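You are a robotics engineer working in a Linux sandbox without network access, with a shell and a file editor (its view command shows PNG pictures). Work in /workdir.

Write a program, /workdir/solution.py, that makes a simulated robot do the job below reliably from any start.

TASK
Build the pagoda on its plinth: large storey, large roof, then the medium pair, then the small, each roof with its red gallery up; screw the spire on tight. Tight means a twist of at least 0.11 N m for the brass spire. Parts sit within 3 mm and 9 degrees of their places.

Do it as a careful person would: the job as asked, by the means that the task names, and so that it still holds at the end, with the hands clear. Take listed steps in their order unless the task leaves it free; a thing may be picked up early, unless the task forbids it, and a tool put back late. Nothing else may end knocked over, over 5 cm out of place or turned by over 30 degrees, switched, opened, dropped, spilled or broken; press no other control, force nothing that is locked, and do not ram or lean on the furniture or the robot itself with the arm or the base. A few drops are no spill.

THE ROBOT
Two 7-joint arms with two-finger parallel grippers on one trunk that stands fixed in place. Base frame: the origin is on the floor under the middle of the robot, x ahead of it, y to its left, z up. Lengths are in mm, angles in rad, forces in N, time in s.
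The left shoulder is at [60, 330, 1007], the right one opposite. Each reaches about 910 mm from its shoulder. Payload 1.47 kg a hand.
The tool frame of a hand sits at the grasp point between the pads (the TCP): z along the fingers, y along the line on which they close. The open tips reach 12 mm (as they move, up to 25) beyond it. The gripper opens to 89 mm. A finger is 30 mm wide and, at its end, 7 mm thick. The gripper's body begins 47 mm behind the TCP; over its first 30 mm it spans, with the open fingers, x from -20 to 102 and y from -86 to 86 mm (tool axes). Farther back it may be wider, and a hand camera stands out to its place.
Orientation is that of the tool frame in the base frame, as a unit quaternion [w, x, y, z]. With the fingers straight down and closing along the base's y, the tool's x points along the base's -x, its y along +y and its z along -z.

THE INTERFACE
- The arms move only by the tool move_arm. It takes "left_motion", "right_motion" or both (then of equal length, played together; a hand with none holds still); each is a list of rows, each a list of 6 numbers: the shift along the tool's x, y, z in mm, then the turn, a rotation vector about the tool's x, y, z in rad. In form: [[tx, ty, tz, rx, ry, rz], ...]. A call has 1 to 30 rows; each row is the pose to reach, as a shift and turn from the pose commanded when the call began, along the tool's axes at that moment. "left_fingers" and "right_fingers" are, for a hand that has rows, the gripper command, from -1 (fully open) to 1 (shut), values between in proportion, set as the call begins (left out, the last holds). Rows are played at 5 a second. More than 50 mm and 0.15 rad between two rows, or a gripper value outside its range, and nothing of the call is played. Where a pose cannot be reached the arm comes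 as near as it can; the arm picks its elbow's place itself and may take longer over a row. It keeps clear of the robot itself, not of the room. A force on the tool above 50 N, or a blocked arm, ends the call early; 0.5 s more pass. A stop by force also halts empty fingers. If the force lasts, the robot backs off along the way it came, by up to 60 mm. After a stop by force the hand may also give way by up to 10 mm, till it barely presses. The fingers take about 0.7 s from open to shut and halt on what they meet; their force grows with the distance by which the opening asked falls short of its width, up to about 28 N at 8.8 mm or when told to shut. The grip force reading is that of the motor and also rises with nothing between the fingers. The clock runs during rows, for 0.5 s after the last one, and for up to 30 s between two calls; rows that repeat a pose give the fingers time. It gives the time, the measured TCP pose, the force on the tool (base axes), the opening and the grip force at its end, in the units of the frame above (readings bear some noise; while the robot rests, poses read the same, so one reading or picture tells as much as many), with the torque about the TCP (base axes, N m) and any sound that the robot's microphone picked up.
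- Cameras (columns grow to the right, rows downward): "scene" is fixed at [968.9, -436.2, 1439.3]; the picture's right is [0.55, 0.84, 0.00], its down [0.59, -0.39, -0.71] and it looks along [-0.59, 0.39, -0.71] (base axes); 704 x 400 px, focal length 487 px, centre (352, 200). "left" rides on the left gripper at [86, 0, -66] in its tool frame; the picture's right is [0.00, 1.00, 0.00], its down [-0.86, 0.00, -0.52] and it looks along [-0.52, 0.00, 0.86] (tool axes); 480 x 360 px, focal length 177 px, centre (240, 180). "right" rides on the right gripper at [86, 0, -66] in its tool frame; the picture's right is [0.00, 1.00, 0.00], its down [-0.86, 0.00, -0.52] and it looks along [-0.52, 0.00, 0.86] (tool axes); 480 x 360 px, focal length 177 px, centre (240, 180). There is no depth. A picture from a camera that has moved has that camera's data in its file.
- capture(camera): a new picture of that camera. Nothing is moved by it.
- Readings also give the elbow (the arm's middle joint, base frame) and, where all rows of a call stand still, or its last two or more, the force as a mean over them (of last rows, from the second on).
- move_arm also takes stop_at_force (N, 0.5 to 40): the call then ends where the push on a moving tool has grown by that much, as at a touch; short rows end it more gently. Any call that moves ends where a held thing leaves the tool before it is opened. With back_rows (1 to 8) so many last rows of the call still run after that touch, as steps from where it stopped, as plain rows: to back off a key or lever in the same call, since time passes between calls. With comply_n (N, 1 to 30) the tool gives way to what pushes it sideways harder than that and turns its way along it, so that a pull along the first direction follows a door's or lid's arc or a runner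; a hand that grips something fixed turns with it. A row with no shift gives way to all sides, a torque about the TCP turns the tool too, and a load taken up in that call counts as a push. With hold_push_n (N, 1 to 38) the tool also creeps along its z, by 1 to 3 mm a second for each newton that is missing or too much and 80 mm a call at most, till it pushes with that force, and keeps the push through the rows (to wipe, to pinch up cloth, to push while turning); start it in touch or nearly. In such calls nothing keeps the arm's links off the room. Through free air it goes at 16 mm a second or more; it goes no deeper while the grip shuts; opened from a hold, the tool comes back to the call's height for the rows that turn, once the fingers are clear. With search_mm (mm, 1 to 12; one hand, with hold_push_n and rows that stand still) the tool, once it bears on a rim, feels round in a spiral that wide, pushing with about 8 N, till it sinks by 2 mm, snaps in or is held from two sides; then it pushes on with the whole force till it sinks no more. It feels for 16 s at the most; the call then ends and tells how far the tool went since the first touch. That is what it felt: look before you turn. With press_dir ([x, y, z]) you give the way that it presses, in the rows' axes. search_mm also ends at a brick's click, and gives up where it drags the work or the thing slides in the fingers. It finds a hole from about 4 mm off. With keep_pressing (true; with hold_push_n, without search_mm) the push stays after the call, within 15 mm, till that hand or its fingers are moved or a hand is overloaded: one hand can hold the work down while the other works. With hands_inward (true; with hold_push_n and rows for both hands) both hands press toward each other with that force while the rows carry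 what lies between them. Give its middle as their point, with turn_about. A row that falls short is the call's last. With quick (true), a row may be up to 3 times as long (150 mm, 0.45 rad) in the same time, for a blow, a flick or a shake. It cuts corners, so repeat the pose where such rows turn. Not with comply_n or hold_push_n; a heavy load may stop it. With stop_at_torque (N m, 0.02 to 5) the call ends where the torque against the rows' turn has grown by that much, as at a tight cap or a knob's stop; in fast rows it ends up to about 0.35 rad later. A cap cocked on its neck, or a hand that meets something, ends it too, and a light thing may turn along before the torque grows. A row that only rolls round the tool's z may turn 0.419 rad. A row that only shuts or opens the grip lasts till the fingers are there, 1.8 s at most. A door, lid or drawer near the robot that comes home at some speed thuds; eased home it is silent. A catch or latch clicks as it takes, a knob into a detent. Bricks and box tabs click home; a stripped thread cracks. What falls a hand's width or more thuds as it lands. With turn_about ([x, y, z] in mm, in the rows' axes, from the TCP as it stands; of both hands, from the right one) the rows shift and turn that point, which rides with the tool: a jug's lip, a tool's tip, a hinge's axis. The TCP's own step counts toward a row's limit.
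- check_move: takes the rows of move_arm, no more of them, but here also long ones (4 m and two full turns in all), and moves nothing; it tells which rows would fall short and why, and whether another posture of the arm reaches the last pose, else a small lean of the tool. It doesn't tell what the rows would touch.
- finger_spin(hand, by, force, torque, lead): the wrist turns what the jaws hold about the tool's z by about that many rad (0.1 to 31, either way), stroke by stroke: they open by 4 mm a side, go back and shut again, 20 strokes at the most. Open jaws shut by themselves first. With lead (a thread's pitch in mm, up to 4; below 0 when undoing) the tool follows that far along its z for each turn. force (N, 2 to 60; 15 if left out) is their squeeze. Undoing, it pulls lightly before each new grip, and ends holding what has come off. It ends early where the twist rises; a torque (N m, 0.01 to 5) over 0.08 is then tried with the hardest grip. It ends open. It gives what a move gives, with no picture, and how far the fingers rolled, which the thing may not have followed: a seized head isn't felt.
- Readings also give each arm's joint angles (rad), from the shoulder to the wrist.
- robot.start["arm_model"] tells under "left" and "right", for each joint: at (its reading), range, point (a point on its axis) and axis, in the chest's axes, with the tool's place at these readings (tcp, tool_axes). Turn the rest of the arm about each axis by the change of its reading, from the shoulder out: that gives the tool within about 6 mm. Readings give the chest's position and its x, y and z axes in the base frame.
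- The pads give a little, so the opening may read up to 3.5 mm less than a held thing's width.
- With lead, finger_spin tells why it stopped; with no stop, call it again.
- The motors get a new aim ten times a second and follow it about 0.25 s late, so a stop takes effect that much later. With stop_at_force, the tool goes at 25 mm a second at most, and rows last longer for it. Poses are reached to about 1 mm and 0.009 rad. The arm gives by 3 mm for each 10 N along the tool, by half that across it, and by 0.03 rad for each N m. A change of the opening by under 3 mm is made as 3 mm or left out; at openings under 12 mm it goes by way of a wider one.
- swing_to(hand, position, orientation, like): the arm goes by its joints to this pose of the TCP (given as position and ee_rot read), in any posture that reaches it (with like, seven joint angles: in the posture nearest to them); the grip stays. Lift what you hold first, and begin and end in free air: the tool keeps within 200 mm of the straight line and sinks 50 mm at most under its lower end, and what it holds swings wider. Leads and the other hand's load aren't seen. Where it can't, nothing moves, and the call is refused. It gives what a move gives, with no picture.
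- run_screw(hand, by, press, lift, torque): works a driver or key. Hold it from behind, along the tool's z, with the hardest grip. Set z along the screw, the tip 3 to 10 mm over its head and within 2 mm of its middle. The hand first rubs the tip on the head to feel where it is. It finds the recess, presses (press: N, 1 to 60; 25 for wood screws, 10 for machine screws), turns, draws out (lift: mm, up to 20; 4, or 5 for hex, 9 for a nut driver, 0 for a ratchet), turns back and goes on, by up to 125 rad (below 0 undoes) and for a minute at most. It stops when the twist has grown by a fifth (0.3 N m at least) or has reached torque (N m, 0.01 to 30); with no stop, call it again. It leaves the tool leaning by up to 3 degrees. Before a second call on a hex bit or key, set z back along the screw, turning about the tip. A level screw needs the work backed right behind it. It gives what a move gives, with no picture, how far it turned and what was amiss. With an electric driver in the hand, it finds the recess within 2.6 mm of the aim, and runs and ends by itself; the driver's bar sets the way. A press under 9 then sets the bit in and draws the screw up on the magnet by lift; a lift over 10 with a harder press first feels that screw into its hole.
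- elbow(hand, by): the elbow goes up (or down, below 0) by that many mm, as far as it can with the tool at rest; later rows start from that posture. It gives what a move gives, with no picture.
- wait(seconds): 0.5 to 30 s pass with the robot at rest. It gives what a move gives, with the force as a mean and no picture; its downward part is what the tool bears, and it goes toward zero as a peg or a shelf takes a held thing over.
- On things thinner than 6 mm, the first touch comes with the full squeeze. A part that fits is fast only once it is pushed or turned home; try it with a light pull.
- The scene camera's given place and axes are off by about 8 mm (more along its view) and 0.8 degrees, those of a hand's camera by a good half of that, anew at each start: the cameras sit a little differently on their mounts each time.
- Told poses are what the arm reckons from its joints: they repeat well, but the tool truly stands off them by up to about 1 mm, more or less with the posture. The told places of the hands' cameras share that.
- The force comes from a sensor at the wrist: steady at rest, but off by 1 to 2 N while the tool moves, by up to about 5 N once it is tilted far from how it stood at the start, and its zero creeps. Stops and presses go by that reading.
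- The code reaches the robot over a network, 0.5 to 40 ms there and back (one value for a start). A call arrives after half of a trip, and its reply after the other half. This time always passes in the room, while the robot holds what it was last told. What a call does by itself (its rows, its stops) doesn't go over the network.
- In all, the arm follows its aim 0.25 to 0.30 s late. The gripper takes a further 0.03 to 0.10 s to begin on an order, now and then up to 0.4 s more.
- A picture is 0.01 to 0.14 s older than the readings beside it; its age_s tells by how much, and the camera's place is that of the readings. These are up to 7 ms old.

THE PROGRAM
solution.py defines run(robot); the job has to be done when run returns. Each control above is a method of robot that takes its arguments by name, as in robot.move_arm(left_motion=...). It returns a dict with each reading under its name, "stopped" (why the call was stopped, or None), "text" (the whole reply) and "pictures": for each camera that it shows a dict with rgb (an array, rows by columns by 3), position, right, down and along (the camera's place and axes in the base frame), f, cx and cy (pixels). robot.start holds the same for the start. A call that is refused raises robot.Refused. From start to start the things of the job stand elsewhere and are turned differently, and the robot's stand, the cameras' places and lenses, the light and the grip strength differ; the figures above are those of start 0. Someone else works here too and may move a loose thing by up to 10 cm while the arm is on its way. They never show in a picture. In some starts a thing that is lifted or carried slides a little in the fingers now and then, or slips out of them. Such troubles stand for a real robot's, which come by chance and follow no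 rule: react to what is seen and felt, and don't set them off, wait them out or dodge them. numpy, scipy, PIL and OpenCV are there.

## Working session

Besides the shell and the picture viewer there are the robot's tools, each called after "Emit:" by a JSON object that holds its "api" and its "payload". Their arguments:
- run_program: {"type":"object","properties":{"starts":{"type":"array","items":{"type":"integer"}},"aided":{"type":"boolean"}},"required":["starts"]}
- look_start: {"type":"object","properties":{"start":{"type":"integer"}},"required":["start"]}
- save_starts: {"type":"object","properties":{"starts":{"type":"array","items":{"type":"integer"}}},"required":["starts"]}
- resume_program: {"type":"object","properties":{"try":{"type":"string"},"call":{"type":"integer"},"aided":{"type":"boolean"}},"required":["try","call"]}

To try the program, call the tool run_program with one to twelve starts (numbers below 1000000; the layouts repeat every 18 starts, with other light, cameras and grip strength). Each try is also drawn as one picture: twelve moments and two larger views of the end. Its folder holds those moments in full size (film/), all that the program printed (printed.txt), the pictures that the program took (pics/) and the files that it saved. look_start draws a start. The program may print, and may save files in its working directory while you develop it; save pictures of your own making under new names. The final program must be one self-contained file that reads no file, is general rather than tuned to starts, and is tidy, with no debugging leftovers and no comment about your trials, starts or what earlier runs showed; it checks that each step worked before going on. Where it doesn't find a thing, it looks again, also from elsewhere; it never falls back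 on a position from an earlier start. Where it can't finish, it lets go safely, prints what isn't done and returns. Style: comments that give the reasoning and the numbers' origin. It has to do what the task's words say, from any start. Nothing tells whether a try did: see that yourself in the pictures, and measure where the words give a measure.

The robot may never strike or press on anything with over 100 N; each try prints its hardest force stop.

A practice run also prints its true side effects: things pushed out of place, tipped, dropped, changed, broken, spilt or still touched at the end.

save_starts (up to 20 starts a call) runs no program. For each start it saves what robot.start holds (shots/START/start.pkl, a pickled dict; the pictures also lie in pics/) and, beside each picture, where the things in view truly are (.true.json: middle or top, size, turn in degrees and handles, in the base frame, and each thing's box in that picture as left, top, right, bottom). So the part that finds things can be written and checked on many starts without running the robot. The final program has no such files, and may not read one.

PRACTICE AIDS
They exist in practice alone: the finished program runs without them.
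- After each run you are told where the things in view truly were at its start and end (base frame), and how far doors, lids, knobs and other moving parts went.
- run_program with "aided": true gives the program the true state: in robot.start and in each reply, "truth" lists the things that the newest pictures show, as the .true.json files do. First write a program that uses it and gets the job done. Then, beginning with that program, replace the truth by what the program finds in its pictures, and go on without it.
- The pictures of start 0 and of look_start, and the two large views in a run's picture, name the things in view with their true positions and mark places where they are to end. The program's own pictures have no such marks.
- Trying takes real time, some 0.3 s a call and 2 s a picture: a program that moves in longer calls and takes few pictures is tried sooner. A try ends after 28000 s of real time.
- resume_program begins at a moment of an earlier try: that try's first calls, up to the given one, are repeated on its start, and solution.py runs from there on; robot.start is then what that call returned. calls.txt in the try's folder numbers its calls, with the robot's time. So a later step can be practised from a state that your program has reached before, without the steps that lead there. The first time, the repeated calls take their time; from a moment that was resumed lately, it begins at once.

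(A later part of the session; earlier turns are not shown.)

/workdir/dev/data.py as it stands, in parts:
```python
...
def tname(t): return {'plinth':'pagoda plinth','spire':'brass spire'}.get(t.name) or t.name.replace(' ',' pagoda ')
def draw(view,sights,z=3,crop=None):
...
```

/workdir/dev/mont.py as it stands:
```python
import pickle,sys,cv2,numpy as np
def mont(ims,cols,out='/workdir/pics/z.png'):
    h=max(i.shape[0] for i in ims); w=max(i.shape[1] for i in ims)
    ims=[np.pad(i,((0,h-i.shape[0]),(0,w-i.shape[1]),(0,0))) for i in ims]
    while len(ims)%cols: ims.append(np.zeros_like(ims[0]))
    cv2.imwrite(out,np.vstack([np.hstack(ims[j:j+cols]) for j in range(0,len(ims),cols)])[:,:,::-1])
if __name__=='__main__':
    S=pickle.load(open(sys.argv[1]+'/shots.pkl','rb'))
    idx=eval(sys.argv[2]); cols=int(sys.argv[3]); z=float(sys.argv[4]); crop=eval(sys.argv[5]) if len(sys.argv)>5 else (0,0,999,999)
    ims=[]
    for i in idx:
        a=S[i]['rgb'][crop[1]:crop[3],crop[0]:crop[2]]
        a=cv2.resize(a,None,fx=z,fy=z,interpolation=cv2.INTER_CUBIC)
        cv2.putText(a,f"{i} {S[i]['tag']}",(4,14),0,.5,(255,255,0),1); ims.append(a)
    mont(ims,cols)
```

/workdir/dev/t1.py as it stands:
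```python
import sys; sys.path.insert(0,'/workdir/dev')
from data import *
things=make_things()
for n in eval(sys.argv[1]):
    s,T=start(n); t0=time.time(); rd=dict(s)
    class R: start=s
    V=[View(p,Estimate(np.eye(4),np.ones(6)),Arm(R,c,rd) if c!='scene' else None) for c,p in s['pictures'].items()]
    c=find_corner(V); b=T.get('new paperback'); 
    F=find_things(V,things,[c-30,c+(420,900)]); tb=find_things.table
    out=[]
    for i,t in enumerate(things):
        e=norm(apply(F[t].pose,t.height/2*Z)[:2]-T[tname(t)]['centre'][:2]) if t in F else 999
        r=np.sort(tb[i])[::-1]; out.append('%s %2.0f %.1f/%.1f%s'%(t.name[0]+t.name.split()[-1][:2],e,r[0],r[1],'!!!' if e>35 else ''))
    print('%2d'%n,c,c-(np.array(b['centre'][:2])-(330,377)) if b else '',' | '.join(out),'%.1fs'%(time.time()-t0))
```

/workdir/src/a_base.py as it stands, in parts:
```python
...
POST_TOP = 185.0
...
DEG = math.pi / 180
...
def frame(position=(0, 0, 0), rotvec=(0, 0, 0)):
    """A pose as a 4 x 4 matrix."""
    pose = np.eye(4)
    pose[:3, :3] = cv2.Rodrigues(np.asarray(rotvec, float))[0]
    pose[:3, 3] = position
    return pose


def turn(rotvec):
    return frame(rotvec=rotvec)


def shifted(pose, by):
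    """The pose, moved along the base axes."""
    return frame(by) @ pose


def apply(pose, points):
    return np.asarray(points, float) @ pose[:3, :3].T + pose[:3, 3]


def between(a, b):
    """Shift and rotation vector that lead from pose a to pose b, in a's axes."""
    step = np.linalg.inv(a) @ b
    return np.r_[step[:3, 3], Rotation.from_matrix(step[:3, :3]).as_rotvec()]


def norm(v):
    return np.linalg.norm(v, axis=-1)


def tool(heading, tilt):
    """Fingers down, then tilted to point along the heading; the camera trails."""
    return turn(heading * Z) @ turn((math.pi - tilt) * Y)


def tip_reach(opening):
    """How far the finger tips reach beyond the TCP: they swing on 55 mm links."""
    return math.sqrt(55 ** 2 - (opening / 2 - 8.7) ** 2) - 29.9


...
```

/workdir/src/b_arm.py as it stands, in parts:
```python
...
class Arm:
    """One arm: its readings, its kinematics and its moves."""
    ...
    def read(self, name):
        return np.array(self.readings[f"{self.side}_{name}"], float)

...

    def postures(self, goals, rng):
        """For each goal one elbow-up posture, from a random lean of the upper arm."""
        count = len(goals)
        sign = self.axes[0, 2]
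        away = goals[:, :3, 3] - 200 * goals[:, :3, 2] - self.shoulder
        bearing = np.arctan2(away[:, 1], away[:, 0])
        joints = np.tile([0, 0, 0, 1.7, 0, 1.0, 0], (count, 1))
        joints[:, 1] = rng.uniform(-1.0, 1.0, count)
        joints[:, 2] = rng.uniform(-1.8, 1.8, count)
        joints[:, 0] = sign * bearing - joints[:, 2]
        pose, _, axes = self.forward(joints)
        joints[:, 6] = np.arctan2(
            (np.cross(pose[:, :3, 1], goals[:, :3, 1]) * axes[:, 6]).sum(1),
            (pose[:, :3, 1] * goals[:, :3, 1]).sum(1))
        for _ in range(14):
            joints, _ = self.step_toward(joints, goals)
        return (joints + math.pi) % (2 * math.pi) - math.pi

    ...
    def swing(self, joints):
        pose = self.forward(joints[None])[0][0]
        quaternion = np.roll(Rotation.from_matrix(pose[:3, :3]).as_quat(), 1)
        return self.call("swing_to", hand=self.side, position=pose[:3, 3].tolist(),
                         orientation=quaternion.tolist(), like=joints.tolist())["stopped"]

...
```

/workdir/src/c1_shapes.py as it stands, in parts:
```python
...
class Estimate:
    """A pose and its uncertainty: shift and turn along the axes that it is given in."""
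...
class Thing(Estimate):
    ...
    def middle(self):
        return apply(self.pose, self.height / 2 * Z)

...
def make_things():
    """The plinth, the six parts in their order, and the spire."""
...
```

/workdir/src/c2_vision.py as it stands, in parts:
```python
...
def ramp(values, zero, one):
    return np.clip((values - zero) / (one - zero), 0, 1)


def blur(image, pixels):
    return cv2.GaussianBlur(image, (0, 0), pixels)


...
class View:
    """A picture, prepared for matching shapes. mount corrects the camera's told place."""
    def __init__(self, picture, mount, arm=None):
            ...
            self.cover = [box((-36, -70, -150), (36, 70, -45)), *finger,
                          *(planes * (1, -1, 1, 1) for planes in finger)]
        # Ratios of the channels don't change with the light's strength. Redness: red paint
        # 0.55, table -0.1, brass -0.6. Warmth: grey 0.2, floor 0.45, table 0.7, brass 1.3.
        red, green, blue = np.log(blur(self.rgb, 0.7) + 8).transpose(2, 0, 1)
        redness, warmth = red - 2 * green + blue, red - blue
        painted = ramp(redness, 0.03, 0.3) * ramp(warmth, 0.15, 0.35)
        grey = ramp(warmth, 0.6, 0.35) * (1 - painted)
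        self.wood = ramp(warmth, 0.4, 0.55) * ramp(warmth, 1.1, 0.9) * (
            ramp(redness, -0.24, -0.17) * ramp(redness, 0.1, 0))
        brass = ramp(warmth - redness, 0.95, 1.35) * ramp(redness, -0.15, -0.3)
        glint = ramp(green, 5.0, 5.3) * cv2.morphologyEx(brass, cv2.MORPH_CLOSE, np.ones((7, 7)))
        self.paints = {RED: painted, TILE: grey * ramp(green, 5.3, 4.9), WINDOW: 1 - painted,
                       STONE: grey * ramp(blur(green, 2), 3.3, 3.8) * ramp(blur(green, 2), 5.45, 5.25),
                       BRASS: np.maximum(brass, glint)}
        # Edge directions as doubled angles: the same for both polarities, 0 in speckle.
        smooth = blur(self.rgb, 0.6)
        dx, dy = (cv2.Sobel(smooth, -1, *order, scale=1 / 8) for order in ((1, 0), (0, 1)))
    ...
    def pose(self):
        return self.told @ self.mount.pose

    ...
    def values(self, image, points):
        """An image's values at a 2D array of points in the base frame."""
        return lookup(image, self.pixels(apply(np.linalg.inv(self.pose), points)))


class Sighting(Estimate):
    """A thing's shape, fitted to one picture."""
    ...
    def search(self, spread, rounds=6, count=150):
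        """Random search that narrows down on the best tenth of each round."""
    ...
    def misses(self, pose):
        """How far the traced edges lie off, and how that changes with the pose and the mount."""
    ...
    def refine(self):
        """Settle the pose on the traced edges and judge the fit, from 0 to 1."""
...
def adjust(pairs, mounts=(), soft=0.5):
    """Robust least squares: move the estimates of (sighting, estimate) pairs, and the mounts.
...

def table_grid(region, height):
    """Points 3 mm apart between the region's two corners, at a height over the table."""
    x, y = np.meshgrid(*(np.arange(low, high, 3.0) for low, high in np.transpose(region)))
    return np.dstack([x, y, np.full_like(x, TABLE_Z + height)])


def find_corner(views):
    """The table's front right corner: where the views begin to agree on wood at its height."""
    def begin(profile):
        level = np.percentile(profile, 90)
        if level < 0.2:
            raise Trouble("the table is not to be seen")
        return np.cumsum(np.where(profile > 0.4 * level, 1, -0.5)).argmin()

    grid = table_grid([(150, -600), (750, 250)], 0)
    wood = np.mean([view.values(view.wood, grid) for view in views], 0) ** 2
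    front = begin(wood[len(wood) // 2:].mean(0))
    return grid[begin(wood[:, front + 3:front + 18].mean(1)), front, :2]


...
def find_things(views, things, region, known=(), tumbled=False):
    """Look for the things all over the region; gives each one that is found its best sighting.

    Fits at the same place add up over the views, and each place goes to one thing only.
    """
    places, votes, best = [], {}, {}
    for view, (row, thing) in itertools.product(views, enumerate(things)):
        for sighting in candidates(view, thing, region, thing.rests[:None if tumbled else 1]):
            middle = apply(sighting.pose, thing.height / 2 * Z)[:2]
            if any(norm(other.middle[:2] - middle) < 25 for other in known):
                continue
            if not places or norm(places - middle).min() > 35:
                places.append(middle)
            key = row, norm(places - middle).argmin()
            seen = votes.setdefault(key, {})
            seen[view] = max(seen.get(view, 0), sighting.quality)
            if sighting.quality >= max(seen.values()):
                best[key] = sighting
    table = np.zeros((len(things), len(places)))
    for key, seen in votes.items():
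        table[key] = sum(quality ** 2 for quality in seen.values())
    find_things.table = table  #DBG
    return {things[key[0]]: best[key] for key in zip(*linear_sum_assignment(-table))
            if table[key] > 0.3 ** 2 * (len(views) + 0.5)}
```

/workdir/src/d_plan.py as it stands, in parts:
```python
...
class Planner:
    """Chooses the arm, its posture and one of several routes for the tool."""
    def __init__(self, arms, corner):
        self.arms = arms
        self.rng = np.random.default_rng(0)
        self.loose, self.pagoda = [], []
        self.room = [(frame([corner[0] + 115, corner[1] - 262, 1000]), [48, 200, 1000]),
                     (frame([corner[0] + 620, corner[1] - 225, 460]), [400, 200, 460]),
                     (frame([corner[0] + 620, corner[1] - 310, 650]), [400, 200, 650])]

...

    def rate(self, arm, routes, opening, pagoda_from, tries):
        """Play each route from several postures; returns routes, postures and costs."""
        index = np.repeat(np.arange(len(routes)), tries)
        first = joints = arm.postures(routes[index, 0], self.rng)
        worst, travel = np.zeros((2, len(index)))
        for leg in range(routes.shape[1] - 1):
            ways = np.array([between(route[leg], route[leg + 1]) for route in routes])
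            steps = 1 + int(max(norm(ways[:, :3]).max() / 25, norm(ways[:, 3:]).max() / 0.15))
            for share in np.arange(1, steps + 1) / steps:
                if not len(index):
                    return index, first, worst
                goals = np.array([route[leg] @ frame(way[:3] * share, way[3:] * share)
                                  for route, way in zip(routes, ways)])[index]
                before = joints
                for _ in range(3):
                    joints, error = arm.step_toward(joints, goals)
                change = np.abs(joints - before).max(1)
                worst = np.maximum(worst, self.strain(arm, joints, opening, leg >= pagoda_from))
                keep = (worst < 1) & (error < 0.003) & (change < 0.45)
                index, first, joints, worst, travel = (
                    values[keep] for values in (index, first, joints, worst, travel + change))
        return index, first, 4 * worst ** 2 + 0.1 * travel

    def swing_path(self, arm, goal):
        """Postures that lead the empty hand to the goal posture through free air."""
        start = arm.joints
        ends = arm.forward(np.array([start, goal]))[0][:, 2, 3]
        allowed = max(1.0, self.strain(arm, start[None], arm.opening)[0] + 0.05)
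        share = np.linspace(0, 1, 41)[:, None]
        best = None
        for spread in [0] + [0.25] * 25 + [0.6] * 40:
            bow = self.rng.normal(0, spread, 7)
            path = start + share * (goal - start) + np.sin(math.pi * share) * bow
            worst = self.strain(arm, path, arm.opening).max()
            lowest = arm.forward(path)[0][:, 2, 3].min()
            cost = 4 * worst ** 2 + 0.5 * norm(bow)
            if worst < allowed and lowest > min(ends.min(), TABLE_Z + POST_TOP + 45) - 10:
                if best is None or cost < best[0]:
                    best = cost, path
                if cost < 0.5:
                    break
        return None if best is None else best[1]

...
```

```bash
cd /workdir && python3 - <<'E'
p='src/c2_vision.py'; s=open(p).read()
s=s.replace("wood = np.mean([view.values(view.wood, grid) for view in views], 0) ** 2","wood = np.mean([view.values(view.wood + view.paints[RED], grid) for view in views], 0) ** 2")
s=s.replace('''def find_corner(views):''','''def align(view, others):
    """Shift a camera's mount till it shows the red faces where the other views do."""
    grid = table_grid([(150, -500), (850, 550)], 25)
    own, *rest = (blur(one.values(one.paints[RED], grid), 2) for one in (view, *others))
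    overlap = cv2.matchTemplate(sum(rest), own[20:-20, 20:-20], cv2.TM_CCORR)
    shift = 3.0 * (np.array(cv2.minMaxLoc(overlap)[3]) - 20)
    view.mount.pose = shifted(view.mount.pose, np.r_[shift, 0] @ view.told[:3, :3])


def find_corner(views):''')
open(p,'w').write(s)
p='dev/t1.py'; s=open(p).read()
s=s.replace("    c=find_corner(V)","    align(V[0],V[1:]); c=find_corner(V)")
open(p,'w').write(s)

p='src/d_plan.py'; s=open(p).read()
s=s.replace("        self.rng = np.random.default_rng(0)\n","        self.active = arms[0]\n").replace("self.rng.","RANDOM.")
s=s.replace('''    def rate(self, arm, routes, opening, pagoda_from, tries):
        """Play each route from several postures; returns routes, postures and costs."""
        index = np.repeat(np.arange(len(routes)), tries)
        first = joints = arm.postures(routes[index, 0], self.rng)
''','''    def rate(self, arm, routes, opening, pagoda_from, from_here=False):
        """Play each route from several postures; returns routes, postures and costs."""
        routes = np.array(routes)
        index = np.repeat(np.arange(len(routes)), 1 if from_here else 20)
        first = joints = (np.tile(arm.joints, (len(index), 1)) if from_here
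                          else arm.postures(routes[index, 0]))
''')
a=s.index("    def begin(")
s=s[:a]+'''    def options(self, arm, routes, penalties, opening, pagoda_from):
        """The arm's six best choices as (cost, arm, route's number, first posture)."""
        index, first, cost = self.rate(arm, routes, opening, pagoda_from)
        cost = cost + np.asarray(penalties)[index] + 0.06 * norm(first - arm.joints)
        return [(cost[k], arm, index[k], first[k]) for k in np.argsort(cost)[:6]]

    def take(self, options):
        for cost, arm, choice, joints in sorted(options, key=lambda option: option[0]):
            log('  plan', arm.side, choice, round(cost, 2), joints.round(2))  #DBG
            if self.swing(arm, joints):
                return arm, choice
        raise NoWay("no arm has a clear way")

    def park(self, arm):
        """Fold the arm in front of its shoulder, as far outward as there is room for."""
        outward = np.sign(arm.shoulder[1])
        choices = list(itertools.product((0, 20, 40, 60), range(0, 360, 60)))
        routes = [[frame(arm.shoulder, outward * bearing * DEG * Z) @ frame([250, 0, 70])
                   @ tool(heading * DEG, 0)] * 2 for bearing, heading in choices]
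        self.take(self.options(arm, routes, [abs(bearing - 40) / 20 for bearing, _ in choices],
                               arm.opening, 9))

    def begin(self, routes, penalties, opening, pagoda_from=9):
        """Bring the best arm to the start of the best route; returns both."""
        options = self.options(self.active, routes, penalties, opening, pagoda_from)
        if not options or options[0][0] > 3:  # cramped: see whether the other arm does better
            self.park(self.active)
            options = [option for arm in self.arms
                       for option in self.options(arm, routes, penalties, opening, pagoda_from)]
        self.active, choice = self.take(options)
        return self.active, choice

    def onward(self, arm, routes, pagoda_from=9):
        """The number of the best route from where the arm is, or None."""
        index, _, cost = self.rate(arm, [[arm.pose, *route] for route in routes],
                                   arm.opening, pagoda_from, from_here=True)
        return index[cost.argmin()] if len(index) else None


'''
open(p,'w').write(s)
p='src/b_arm.py'; s=open(p).read()
s=s.replace("def postures(self, goals, rng)","def postures(self, goals)").replace("rng.uniform","RANDOM.uniform")
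open(p,'w').write(s)
p='src/a_base.py'; s=open(p).read()
s=s.rstrip()+'''


class NoWay(Trouble):
    """The planner has found no route."""


'''
open(p,'w').write(s)
E
cat > src/e_grasps.py <<'E'
# ---- Ways to hold the parts

CARRY = POST_TOP + 22  # height of a carried part's underside over the table
SPARE = 16  # the open fingers leave 8 mm on either side


def quarter_turns(pose, count=4):
    return [pose @ turn(k * 2 * math.pi / count * Z) for k in range(count)]


def from_above(grip, lowest, tilt=0.0, back=0.0):
    """The tool, tilted toward x and this far behind the z axis, its pads' corner at lowest."""
    height = lowest + tip_reach(grip) * math.cos(tilt) + 15 * abs(math.sin(tilt))
    return frame([-back, 0, height]) @ tool(0, tilt)


def grasps(part, seat):
    """Tool poses, in the part's frame, with which it can go down to its seat, and their costs."""
    if part.paint == BRASS:
        if part.pose[2, 2] > 0.7:
            return [(from_above(part.grip, 4), 0)]
        # Across the cup; the pads end 2 mm under its base, so that they clear the gallery.
        across = frame([7 - tip_reach(part.grip), 0, 13], 90 * DEG * Y)
        return [(across @ turn(math.pi * Z), 0), (across, 1)]
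    lowest = 13.5 if part.grip < part.width else 0.4 * part.height  # 13.5: just over the tiles
    if seat < 100:  # the post would run into the palm; at 33 degrees it passes 5 mm ahead of it
        return [(from_above(part.grip, lowest, 33 * DEG, 13), 0)]
    return [(from_above(part.grip, lowest, 12 * DEG), 0.2),
            (from_above(part.grip, lowest, 30 * DEG, 8), 0)]


def routes_to_post(part, pagoda):
    """Every way from the part's place to its seat: (grasp, cost, tool poses)."""
    lying = part.pose[2, 2] < 0.7
    seat = POST_TOP - 3 if part.paint == BRASS else pagoda.height
    ways = []
    for (grasp, cost), start, end in itertools.product(
            grasps(part, seat), quarter_turns(part.pose, 1 if lying else 4),
            quarter_turns(pagoda.pose, 16 if lying else 4)):
        pick, place, high = start @ grasp, end @ grasp, CARRY + 20 * lying
        ways.append((grasp, cost, [shifted(pick, high * Z), pick, shifted(pick, high * Z),
                                   shifted(place, high * Z), shifted(place, seat * Z)]))
    return ways


E
cat > src/a0_dbg.py <<'E'
E
rm src/a0_dbg.py
cat > src/z_dbg.py <<'E'
def log(*a): print(*a)  #DBG
E
cat > dev/t3.py <<'E'
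import sys; sys.path.insert(0,'/workdir/dev')
import data; from data import *
CORN=[(426,-380),(480,-335),(428,-385),(378,-285),(478,-285),(378,-185),(278,-335),(378,-335),(378,-285),(478,-335),(328,-335),(478,-235),(378,-185),(478,-235),(428,-185),(378,-235),(378,-185),(378,-235)]
class Fake:
    class Refused(Exception): pass
    def __init__(s,st): s.start=st
    def swing_to(s,hand,position,orientation,like): return {'stopped':None,hand+'_position':position,hand+'_ee_rot':orientation,hand+'_joint angles':like}
def setup(n):
    s,T=start(n); rd=dict(s); r=Fake(s); arms=[Arm(r,h,rd) for h in('left','right')]; things=make_things()
    for t in things:
        q=T[tname(t)]; t.pose=turn((q['yaw']-90)*DEG*Z)@t.rests[0]; t.pose[:2,3]+=q['centre'][:2]-t.middle[:2]
    return arms,things,Planner(arms,np.array(CORN[n])+(0,10))
if __name__=='__main__':
  last=[]
  data.log=lambda *a: last.append(a)
  for n in eval(sys.argv[1]):
    arms,(B,*parts),pl=setup(n); out=[]; t0=time.time()
    pl.park(arms[1]); out.append('park %d %.1f'%(last[-1][2]//6*20,last[-1][3]))
    for i,p in enumerate(parts):
        pl.loose=[q.bounds for q in parts[i+1:]]; pl.pagoda=[(B.pose,[5,5,185])]+[(B.pose,[q.width/2,q.width/2,22+sum(k.height for k in parts[:j])-(12 if q.grip<q.width and j else 0)]) for j,q in enumerate([B]+parts[:i])]
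        W=routes_to_post(p,B)
        try:
            arm,c=pl.begin([w[2] for w in W],[w[1] for w in W],p.grip+SPARE,3); out.append('%s%-2d %.1f'%(arm.side[0].upper(),c,last[-1][3]))
        except NoWay: out.append('NONE   ')
        B.height+=p.height
    print('%2d'%n,' | '.join(out),'%.0fs'%(time.time()-t0),flush=True)
E
export OMP_NUM_THREADS=1; python3 dev/t3.py "range(18)" & python3 dev/t1.py "[0,5,6,12,13,15,16]" > /tmp/l; wait; cat /tmp/l
```

```text
 0 park 40 0.1 | R9  0.5 | R10 0.5 | R5  0.3 | R15 1.2 | R25 0.3 | R26 0.4 | L3  0.4 4s
 1 park 40 0.1 | L10 0.2 | L5  0.5 | L13 0.2 | R26 0.3 | R30 0.3 | R26 0.2 | R6  0.6 3s
 2 park 40 0.1 | R14 0.5 | R11 0.3 | L14 0.4 | R12 0.7 | R13 0.5 | R28 0.3 | R9  0.3 4s
 3 park 40 0.1 | L10 0.2 | L6  0.2 | L14 0.3 | L18 0.3 | L22 0.2 | L26 0.2 | L10 0.5 4s
 4 park 40 0.1 | R2  0.6 | R10 0.2 | L10 0.3 | L18 2.7 | L18 0.2 | L22 0.3 | L4  0.3 4s
 5 park 40 0.1 | L10 0.3 | L2  0.2 | L8  0.6 | L24 0.2 | L26 0.3 | L18 0.2 | L6  0.5 5s
 6 park 60 1.1 | L6  0.2 | L5  0.4 | L1  0.3 | L21 0.3 | L17 0.4 | L22 0.3 | L5  0.9 4s
 7 park 40 0.1 | L2  0.2 | L6  0.3 | L6  0.2 | R1  1.6 | R29 0.3 | R21 0.2 | R4  0.5 4s
 8 park 40 0.1 | L2  0.2 | L2  0.2 | L13 0.4 | L26 0.3 | L30 0.2 | L26 0.3 | L2  0.3 3s
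 9 park 40 0.1 | L6  2.1 | L10 0.5 | L2  0.3 | R22 3.4 | R22 0.3 | R26 0.3 | L5  0.4 4s
10 park 40 0.1 | L10 0.2 | L5  0.4 | L1  0.3 | L25 0.2 | L18 1.2 | L18 0.2 | L9  0.5 4s
11 park 40 0.1 | L4  0.3 | L0  0.3 | L3  0.4 | L24 1.1 | L28 0.3 | L24 0.3 | L3  0.5 3s
12 park 40 0.1 | L7  0.6 | L7  0.3 | L15 0.3 | L31 0.3 | L23 0.3 | L23 0.3 | L11 0.4 4s
13 park 40 0.1 | L14 0.5 | L2  0.3 | L2  0.2 | L27 0.4 | R16 1.7 | R31 0.4 | L14 0.5 4s
14 park 40 0.1 | L11 0.3 | L9  0.3 | L13 0.4 | L21 0.5 | L23 0.5 | L21 0.4 | L4  0.6 4s
15 park 40 0.1 | L2  0.7 | L15 0.3 | L6  0.3 | L15 0.5 | L25 0.3 | L25 0.3 | L11 0.4 4s
16 park 40 0.1 | L7  0.3 | L1  0.3 | L9  0.2 | L21 0.2 | L21 0.2 | L27 0.4 | L26 1.6 4s
17 park 40 0.1 | L1  1.4 | L5  0.2 | L9  0.2 | L26 1.0 | L1  0.6 | L29 0.2 | L26 2.0 3s
 0 [ 426. -381.] [-2.  4.] ppl  6 1.4/0.0 | lst  7 1.1/0.3 | lro  6 1.4/0.3 | mst  6 1.4/0.7 | mro  7 1.3/0.5 | sst  8 1.3/0.8 | sro  7 1.3/0.6 | ssp  6 1.5/0.1 7.9s
 5 [ 381. -186.] [ 3. -1.] ppl 11 1.0/0.1 | lst  3 0.9/0.3 | lro  1 1.3/0.3 | mst  2 1.0/0.5 | mro  3 1.1/0.5 | sst  2 1.1/0.5 | sro  2 1.2/0.5 | ssp 10 0.8/0.1 8.2s
 6 [ 288. -324.] [10. 11.] ppl 11 1.2/0.1 | lst  7 1.0/0.4 | lro  9 1.6/0.2 | mst 11 1.2/0.7 | mro  6 1.4/0.6 | sst 12 1.5/0.7 | sro  8 1.6/0.5 | ssp 13 0.8/0.0 7.9s
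12 [ 375. -147.] [-3. 38.] ppl  2 1.0/0.0 | lst  7 1.1/0.3 | lro  4 1.4/0.2 | mst  4 1.2/0.7 | mro  5 0.8/0.4 | sst  4 1.0/0.7 | sro  6 1.3/0.4 | ssp  6 1.0/0.1 8.0s
13 [ 474. -213.]  ppl 22 0.5/0.1 | lst  6 0.9/0.3 | lro  8 1.3/0.2 | mst  3 1.5/0.6 | mro  5 0.9/0.7 | sst 18 1.2/0.7 | sro  7 1.1/0.6 | ssp 10 1.0/0.1 8.2s
15 [ 366. -234.] [-12.   1.] ppl 11 1.2/0.0 | lst  8 1.6/0.5 | lro  7 1.2/0.2 | mst 12 1.3/0.8 | mro  6 1.2/0.5 | sst  6 1.4/0.8 | sro  6 1.2/0.5 | ssp  2 0.5/0.2 6.8s
16 [ 381. -177.]  ppl  4 1.2/0.1 | lst  3 1.1/0.2 | lro  4 1.4/0.3 | mst  4 0.8/0.8 | mro  0 1.3/0.4 | sst  1 1.1/0.8 | sro  3 1.4/0.6 | ssp  3 1.5/0.1 8.1s
```

```bash
cd /workdir && cat > dev/t2.py <<'E'
import sys; sys.path.insert(0,'/workdir/dev')
from data import *
from t3 import CORN
ims=[]
for n in (12,13,6):
    s,T=start(n); rd=dict(s)
    V=[View(p,Estimate(np.eye(4),np.ones(6))) for c,p in s['pictures'].items()]; align(V[0],V[1:])
    c=np.array(CORN[n]); grid = table_grid([c-(60,120), c+(240,180)], 0)
    row=[v.values(v.rgb,grid).astype(np.uint8) for v in V]+[(np.dstack([v.values(v.wood,grid) for v in V])*255).astype(np.uint8)]
    for r in row:
        r=cv2.resize(r,None,fx=3,fy=3); cv2.circle(r,(60,120),3,(0,255,255)); ims.append(r)
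mont(ims,4)
E
python3 dev/t2.py
```

```text
(no output)
```

View /workdir/pics/z.png

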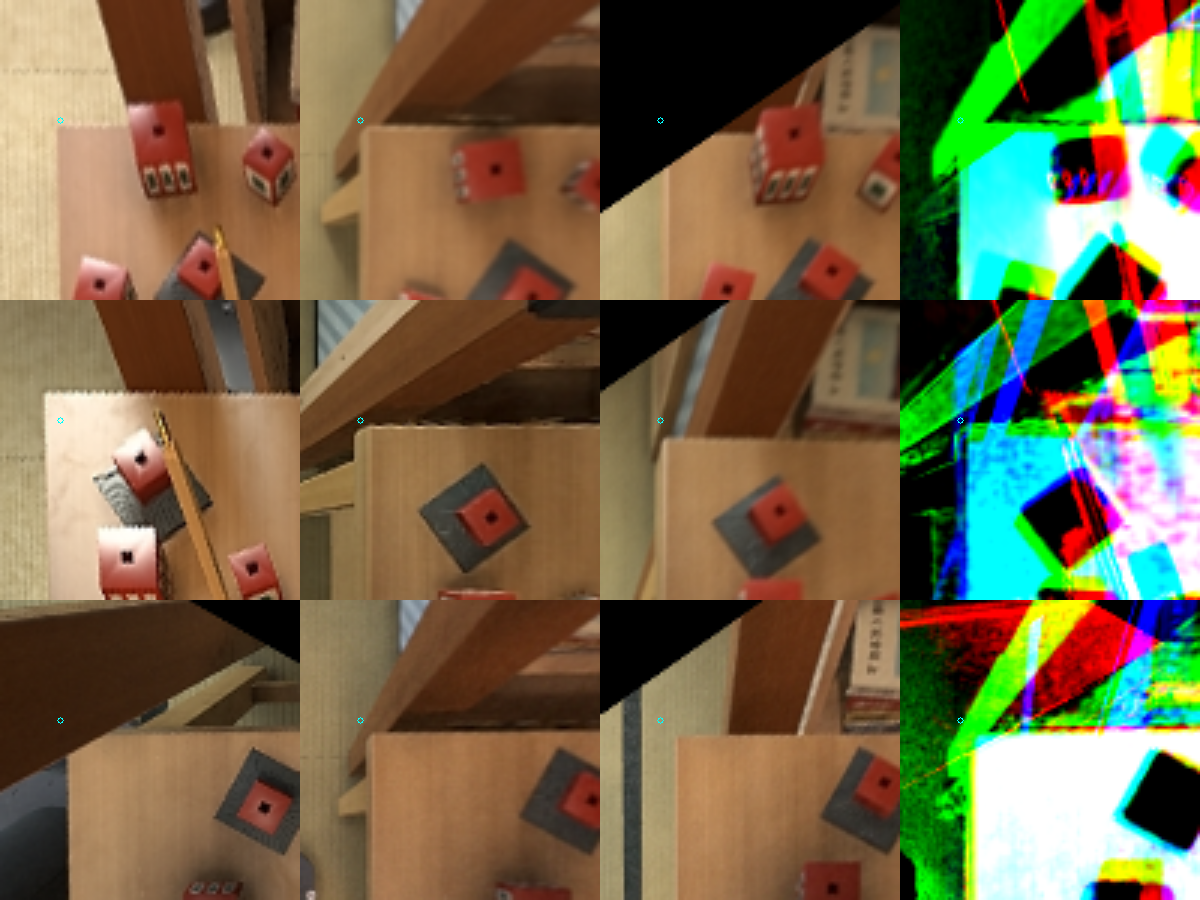

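```bash
cd /workdir && python3 - <<'E'
p='src/c2_vision.py'; s=open(p).read()
s=s.replace("""    wood = np.mean([view.values(view.wood + view.paints[RED], grid) for view in views], 0) ** 2
""","""    wood = sum(view.values(view.wood + view.paints[RED], grid) for view in views)
    seen = sum(view.values(np.ones_like(view.wood), grid) for view in views)
    wood = (wood / np.maximum(seen, 2)) ** 2
""")
s=s.replace("""        self.wood = ramp(warmth, 0.4, 0.55) * ramp(warmth, 1.1, 0.9) * (
            ramp(redness, -0.24, -0.17) * ramp(redness, 0.1, 0))""","""        self.wood = (ramp(warmth + redness, 0.25, 0.4) * ramp(warmth, 1.1, 0.9)
                     * ramp(redness, -0.24, -0.17) * (1 - painted) * ramp(green, 3.7, 4.0))""")
s=s.replace("""            if sighting.quality >= max(seen.values()):
                best[key] = sighting
""","""            best[key] = max(best.get(key, sighting), sighting,
                            key=lambda one: one.quality + 0.3 * bool(one.view.cover))
""")
s=s.replace('''def table_grid(''','''def sight(view, thing, others, spread=None):
    """Fit the thing near the pose where it is believed to be; if that is poor, farther out."""
    doubt = np.sqrt(np.diag(thing.covariance))
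    spread = doubt if spread is None else np.array(spread)
    sightings = []
    for scale in (0.5, 1, 1, 2, 2):
        sighting = Sighting(view, thing, thing.pose, np.maximum(doubt, spread), others)
        sighting.search(scale * spread)
        sightings.append(sighting.refine())
        if len(sightings) > 1 and max(one.quality for one in sightings) > 0.6:
            break
    return max(sightings, key=lambda one: one.quality)


def table_grid(''')
open(p,'w').write(s)
E
cat >> dev/data.py <<'E'
class FA:
    def __init__(s,st,h):
        q=st[h+'_ee_rot']; s.pose=frame(st[h+'_position'],Rotation.from_quat(q[1:]+q[:1]).as_rotvec()); s.opening=st[h+'_width']
def mkview(S,mounts): return View(S,mounts[S['cam']],FA(S['st'],S['cam']) if S['cam']!='scene' else None)
def place(t,T):
    q=T[tname(t)]; t.pose=turn((q['yaw']-90)*DEG*Z)@t.rests[0]; t.pose[:2,3]+=q['centre'][:2]-t.middle[:2]; t.set(t.pose,(5,5,.7,.004,.004,.1)); t.holder=None
E
cat > dev/t2.py <<'E'
import sys; sys.path.insert(0,'/workdir/dev')
from data import *
from t3 import CORN
for n in range(18):
    s,T=start(n); rd=dict(s)
    V=[View(p,Estimate(np.eye(4),np.ones(6))) for c,p in s['pictures'].items()]; align(V[0],V[1:])
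    print(find_corner(V)-CORN[n],end=' ')
print()
S=pickle.load(open('runs/005_start5/shots.pkl','rb')); T=S[0]['truth']
M={'left':Estimate(np.eye(4),(5,5,5,.01,.01,.01))}
B,*parts=things=make_things()
for t in things: place(t,T)
pairs=[]
for i in(1,9,17,25):
    v=mkview(S[i],M)
    for t in parts[i//8:]+([B] if i==1 else []):
        g=sight(v,t,things,(8,8,4,.01,.01,.1))
        if g.quality>.45 and g.showing>.5: pairs.append((g,t))
        print(i,t.name,'%.2f %.2f'%(g.quality,g.showing),end='; ')
adjust(pairs,M.values()); print('\n',between(np.eye(4),M['left'].pose)*[1,1,1,1e3,1e3,1e3],np.sqrt(np.diag(M['left'].covariance))*[1,1,1,1e3,1e3,1e3],[round(np.median(abs(g.misses(t.pose)[0])),2) for g,t in pairs])
ims=[]
for k,t in enumerate(parts[:6]):
    for q in [B]+parts[k:]: place(q,S[1+8*k]['truth'])
    P0=t.pose.copy(); B0=B.pose.copy(); o=[B]+parts[k:]; print(t.name)
    for j in(1,2):
        t0=time.time(); v=mkview(S[8*k+j],M); g=sight(v,t,o); print('  pick %.2f %.2f'%(g.support,g.colour),between(P0,g.pose)*[1,1,1,57,57,57],'%.2fs'%(time.time()-t0))
    ims.append(draw(v,[g],2,320))
    G=np.linalg.inv(FA(S[8*k+3]['st'],'left').pose)@g.pose; t.holder=1; t.set(G,(3,.5,3,.01,.08,.01)); pr=[]
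    for j in(4,5):
        v=mkview(S[8*k+j],M); g=sight(v,t,o); b=sight(v,B,o); pr+=[(g,t),(b,B)]
        print('  held %.2f %.2f'%(g.support,g.colour),np.r_[(g.pose-G)[:3,3],57*Rotation.from_matrix(g.pose[:3,:3]@G[:3,:3].T).as_rotvec()],' pagoda %.2f %.2f'%(b.support,b.colour),between(B0,b.pose)*[1,1,1,57,57,57])
    ims.append(draw(v,[g,b],2)[:560,320:640])
    adjust(pr); print('  joint',between(B0,B.pose)*[1,1,1,57,57,57],'tip',apply(B.pose,185*Z))
    B.shape.add(t.shape,B.height); B.height+=t.height
mont(ims[::2]+ims[1::2],6)
E
export OMP_NUM_THREADS=1; python3 dev/t2.py
```

```text
[ 0. -1.] [-9.  5.] [-5.  4.] [-3.  6.] [-1. 12.] [ 3. -1.] [10. 11.] [-3.  2.] [-9. -6.] [-4. 11.] [2. 8.] [-1.  7.] [-3.  2.] [-4. 43.] [-8.  2.] [-12.   1.] [3. 8.] [-3. 19.] 
1 large storey 0.76 1.00; 1 large roof 0.66 0.88; 1 medium storey 0.63 0.96; 1 medium roof 0.71 0.58; 1 small storey 0.73 1.00; 1 small roof 0.52 0.85; 1 spire 0.60 0.86; 1 plinth 0.50 0.86; 9 large roof 0.63 0.93; 9 medium storey 0.74 1.00; 9 medium roof 0.00 0.00; 9 small storey 0.00 0.06; 9 small roof 0.59 0.93; 9 spire 0.71 0.90; 17 medium storey 0.78 1.00; 17 medium roof 0.64 0.16; 17 small storey 0.50 1.00; 17 small roof 0.00 0.10; 17 spire 0.00 0.00; 25 medium roof 0.66 0.99; 25 small storey 0.63 1.00; 25 small roof 0.00 0.00; 25 spire 0.60 0.77; 
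 [ 1.96  3.53 -7.83  9.92  3.64 -0.5 ] [0.13 0.3  0.17 0.84 0.47 0.32] [np.float64(0.3), np.float64(0.35), np.float64(0.27), np.float64(0.2), np.float64(0.36), np.float64(0.36), np.float64(0.23), np.float64(0.38), np.float64(0.27), np.float64(0.28), np.float64(0.26), np.float64(0.28), np.float64(0.33), np.float64(0.32), np.float64(0.28), np.float64(0.42), np.float64(0.34)]
large storey
  pick 0.76 0.99 [-0.53 -0.63 -0.45 -0.08  0.15 -0.09] 0.13s
  pick 0.78 0.98 [-1.12 -0.75  0.15  0.02  0.32  0.01] 0.12s
  held 0.74 0.96 [-0.46 -0.43  0.11 -0.31  0.34 -0.12]  pagoda 0.63 0.94 [-1.44 -1.72 -2.09 -0.02 -0.73  0.48]
  held 0.74 0.96 [-0.64 -0.12  0.22 -0.11  0.17  0.09]  pagoda 0.64 0.92 [-0.47 -1.3  -0.56 -0.25 -0.38  0.4 ]
  joint [-0.24 -1.35 -0.02 -0.17 -0.2   0.71] tip [577.16 150.85 944.98]
large roof
  pick 0.70 0.91 [-0.51  1.26  0.56 -0.05 -0.07  0.05] 0.13s
  pick 0.74 0.91 [ 0.05  1.08  0.99  0.01 -0.02  0.13] 0.13s
  held 0.66 0.89 [ 0.47 -0.12 -0.69 -0.37  0.74 -0.31]  pagoda 0.66 0.91 [ 1.05  0.07  0.22  0.35 -0.56  0.57]
  held 0.63 0.91 [ 0.51 -0.11 -0.59 -0.48  1.15 -0.31]  pagoda 0.70 0.89 [ 1.2  -1.62  2.04 -0.2  -0.19 -0.17]
  joint [ 0.32 -0.82  0.42 -0.04 -0.25  0.12] tip [577.29 150.47 945.42]
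medium storey
  pick 0.81 0.95 [-0.8   1.26 -2.03  0.21  0.05  0.18] 0.10s
  pick 0.77 0.96 [-1.65  0.54 -1.21  0.13 -0.36  0.34] 0.10s
  held 0.79 0.99 [ 0.16  0.87 -2.44  0.42 -0.3   0.66]  pagoda 0.73 0.95 [-1.24 -0.95  1.57 -0.25 -0.12  0.57]
  held 0.76 0.98 [-0.21  0.9  -2.31 -0.14 -0.37  0.18]  pagoda 0.69 0.97 [-0.67 -0.99  1.28 -0.23 -0.04  0.51]
  joint [-0.97 -0.91  1.36 -0.24 -0.08  0.53] tip [577.84 150.23 946.36]
medium roof
  pick 0.74 0.90 [-0.07 -0.28  1.46  0.24 -0.06  0.09] 0.12s
  pick 0.67 0.91 [-0.07 -0.13  1.36  0.47 -0.25  0.06] 0.12s
  held 0.67 0.89 [ 0.29 -0.32  0.01 -0.18  1.07 -0.24]  pagoda 0.64 0.89 [-0.08 -0.03  0.38  0.09 -0.1   0.79]
  held 0.65 0.87 [-0.06 -0.12  0.08 -0.17  0.78 -0.29]  pagoda 0.57 0.85 [ 0.44 -0.37  1.28  0.02 -0.16  0.29]
  joint [ 0.02 -0.36  0.26  0.07 -0.06  0.38] tip [577.4  149.16 945.26]
small storey
  pick 0.72 0.95 [-1.54 -0.7  -2.31 -0.47 -0.03 -0.06] 0.09s
  pick 0.80 0.97 [-1.29 -0.17 -0.93 -0.16 -0.06 -0.13] 0.09s
  held 0.65 0.98 [-0.24  0.57 -0.42  0.28  0.41 -0.01]  pagoda 0.67 0.92 [-0.66 -0.73  1.01 -0.13  0.12  1.7 ]
  held 0.67 0.99 [-0.05  0.68 -0.64  0.45  0.5  -0.06]  pagoda 0.60 0.97 [-0.39 -0.88  0.76 -0.15  0.06  1.83]
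  joint [-0.52 -0.67  0.63 -0.07  0.04  1.69] tip [577.55 149.39 945.63]
small roof
  pick 0.68 0.91 [-0.25  1.24  0.83 -0.01 -0.03 -0.2 ] 0.12s
  pick 0.71 0.96 [-0.16  1.13  0.49 -0.09 -0.43 -0.19] 0.12s
  held 0.69 0.89 [-0.03 -0.74 -0.63 -0.23  1.79  0.01]  pagoda 0.53 0.95 [ 1.08 -0.62  0.88  0.   -0.55  1.86]
  held 0.67 0.88 [ 0.02 -0.68 -0.57 -0.12  1.66 -0.15]  pagoda 0.57 0.94 [ 1.1  -0.23  0.54  0.04 -0.59  1.69]
  joint [ 0.44 -0.44  1.09  0.04 -0.22  1.82] tip [577.42 149.26 946.09]
```

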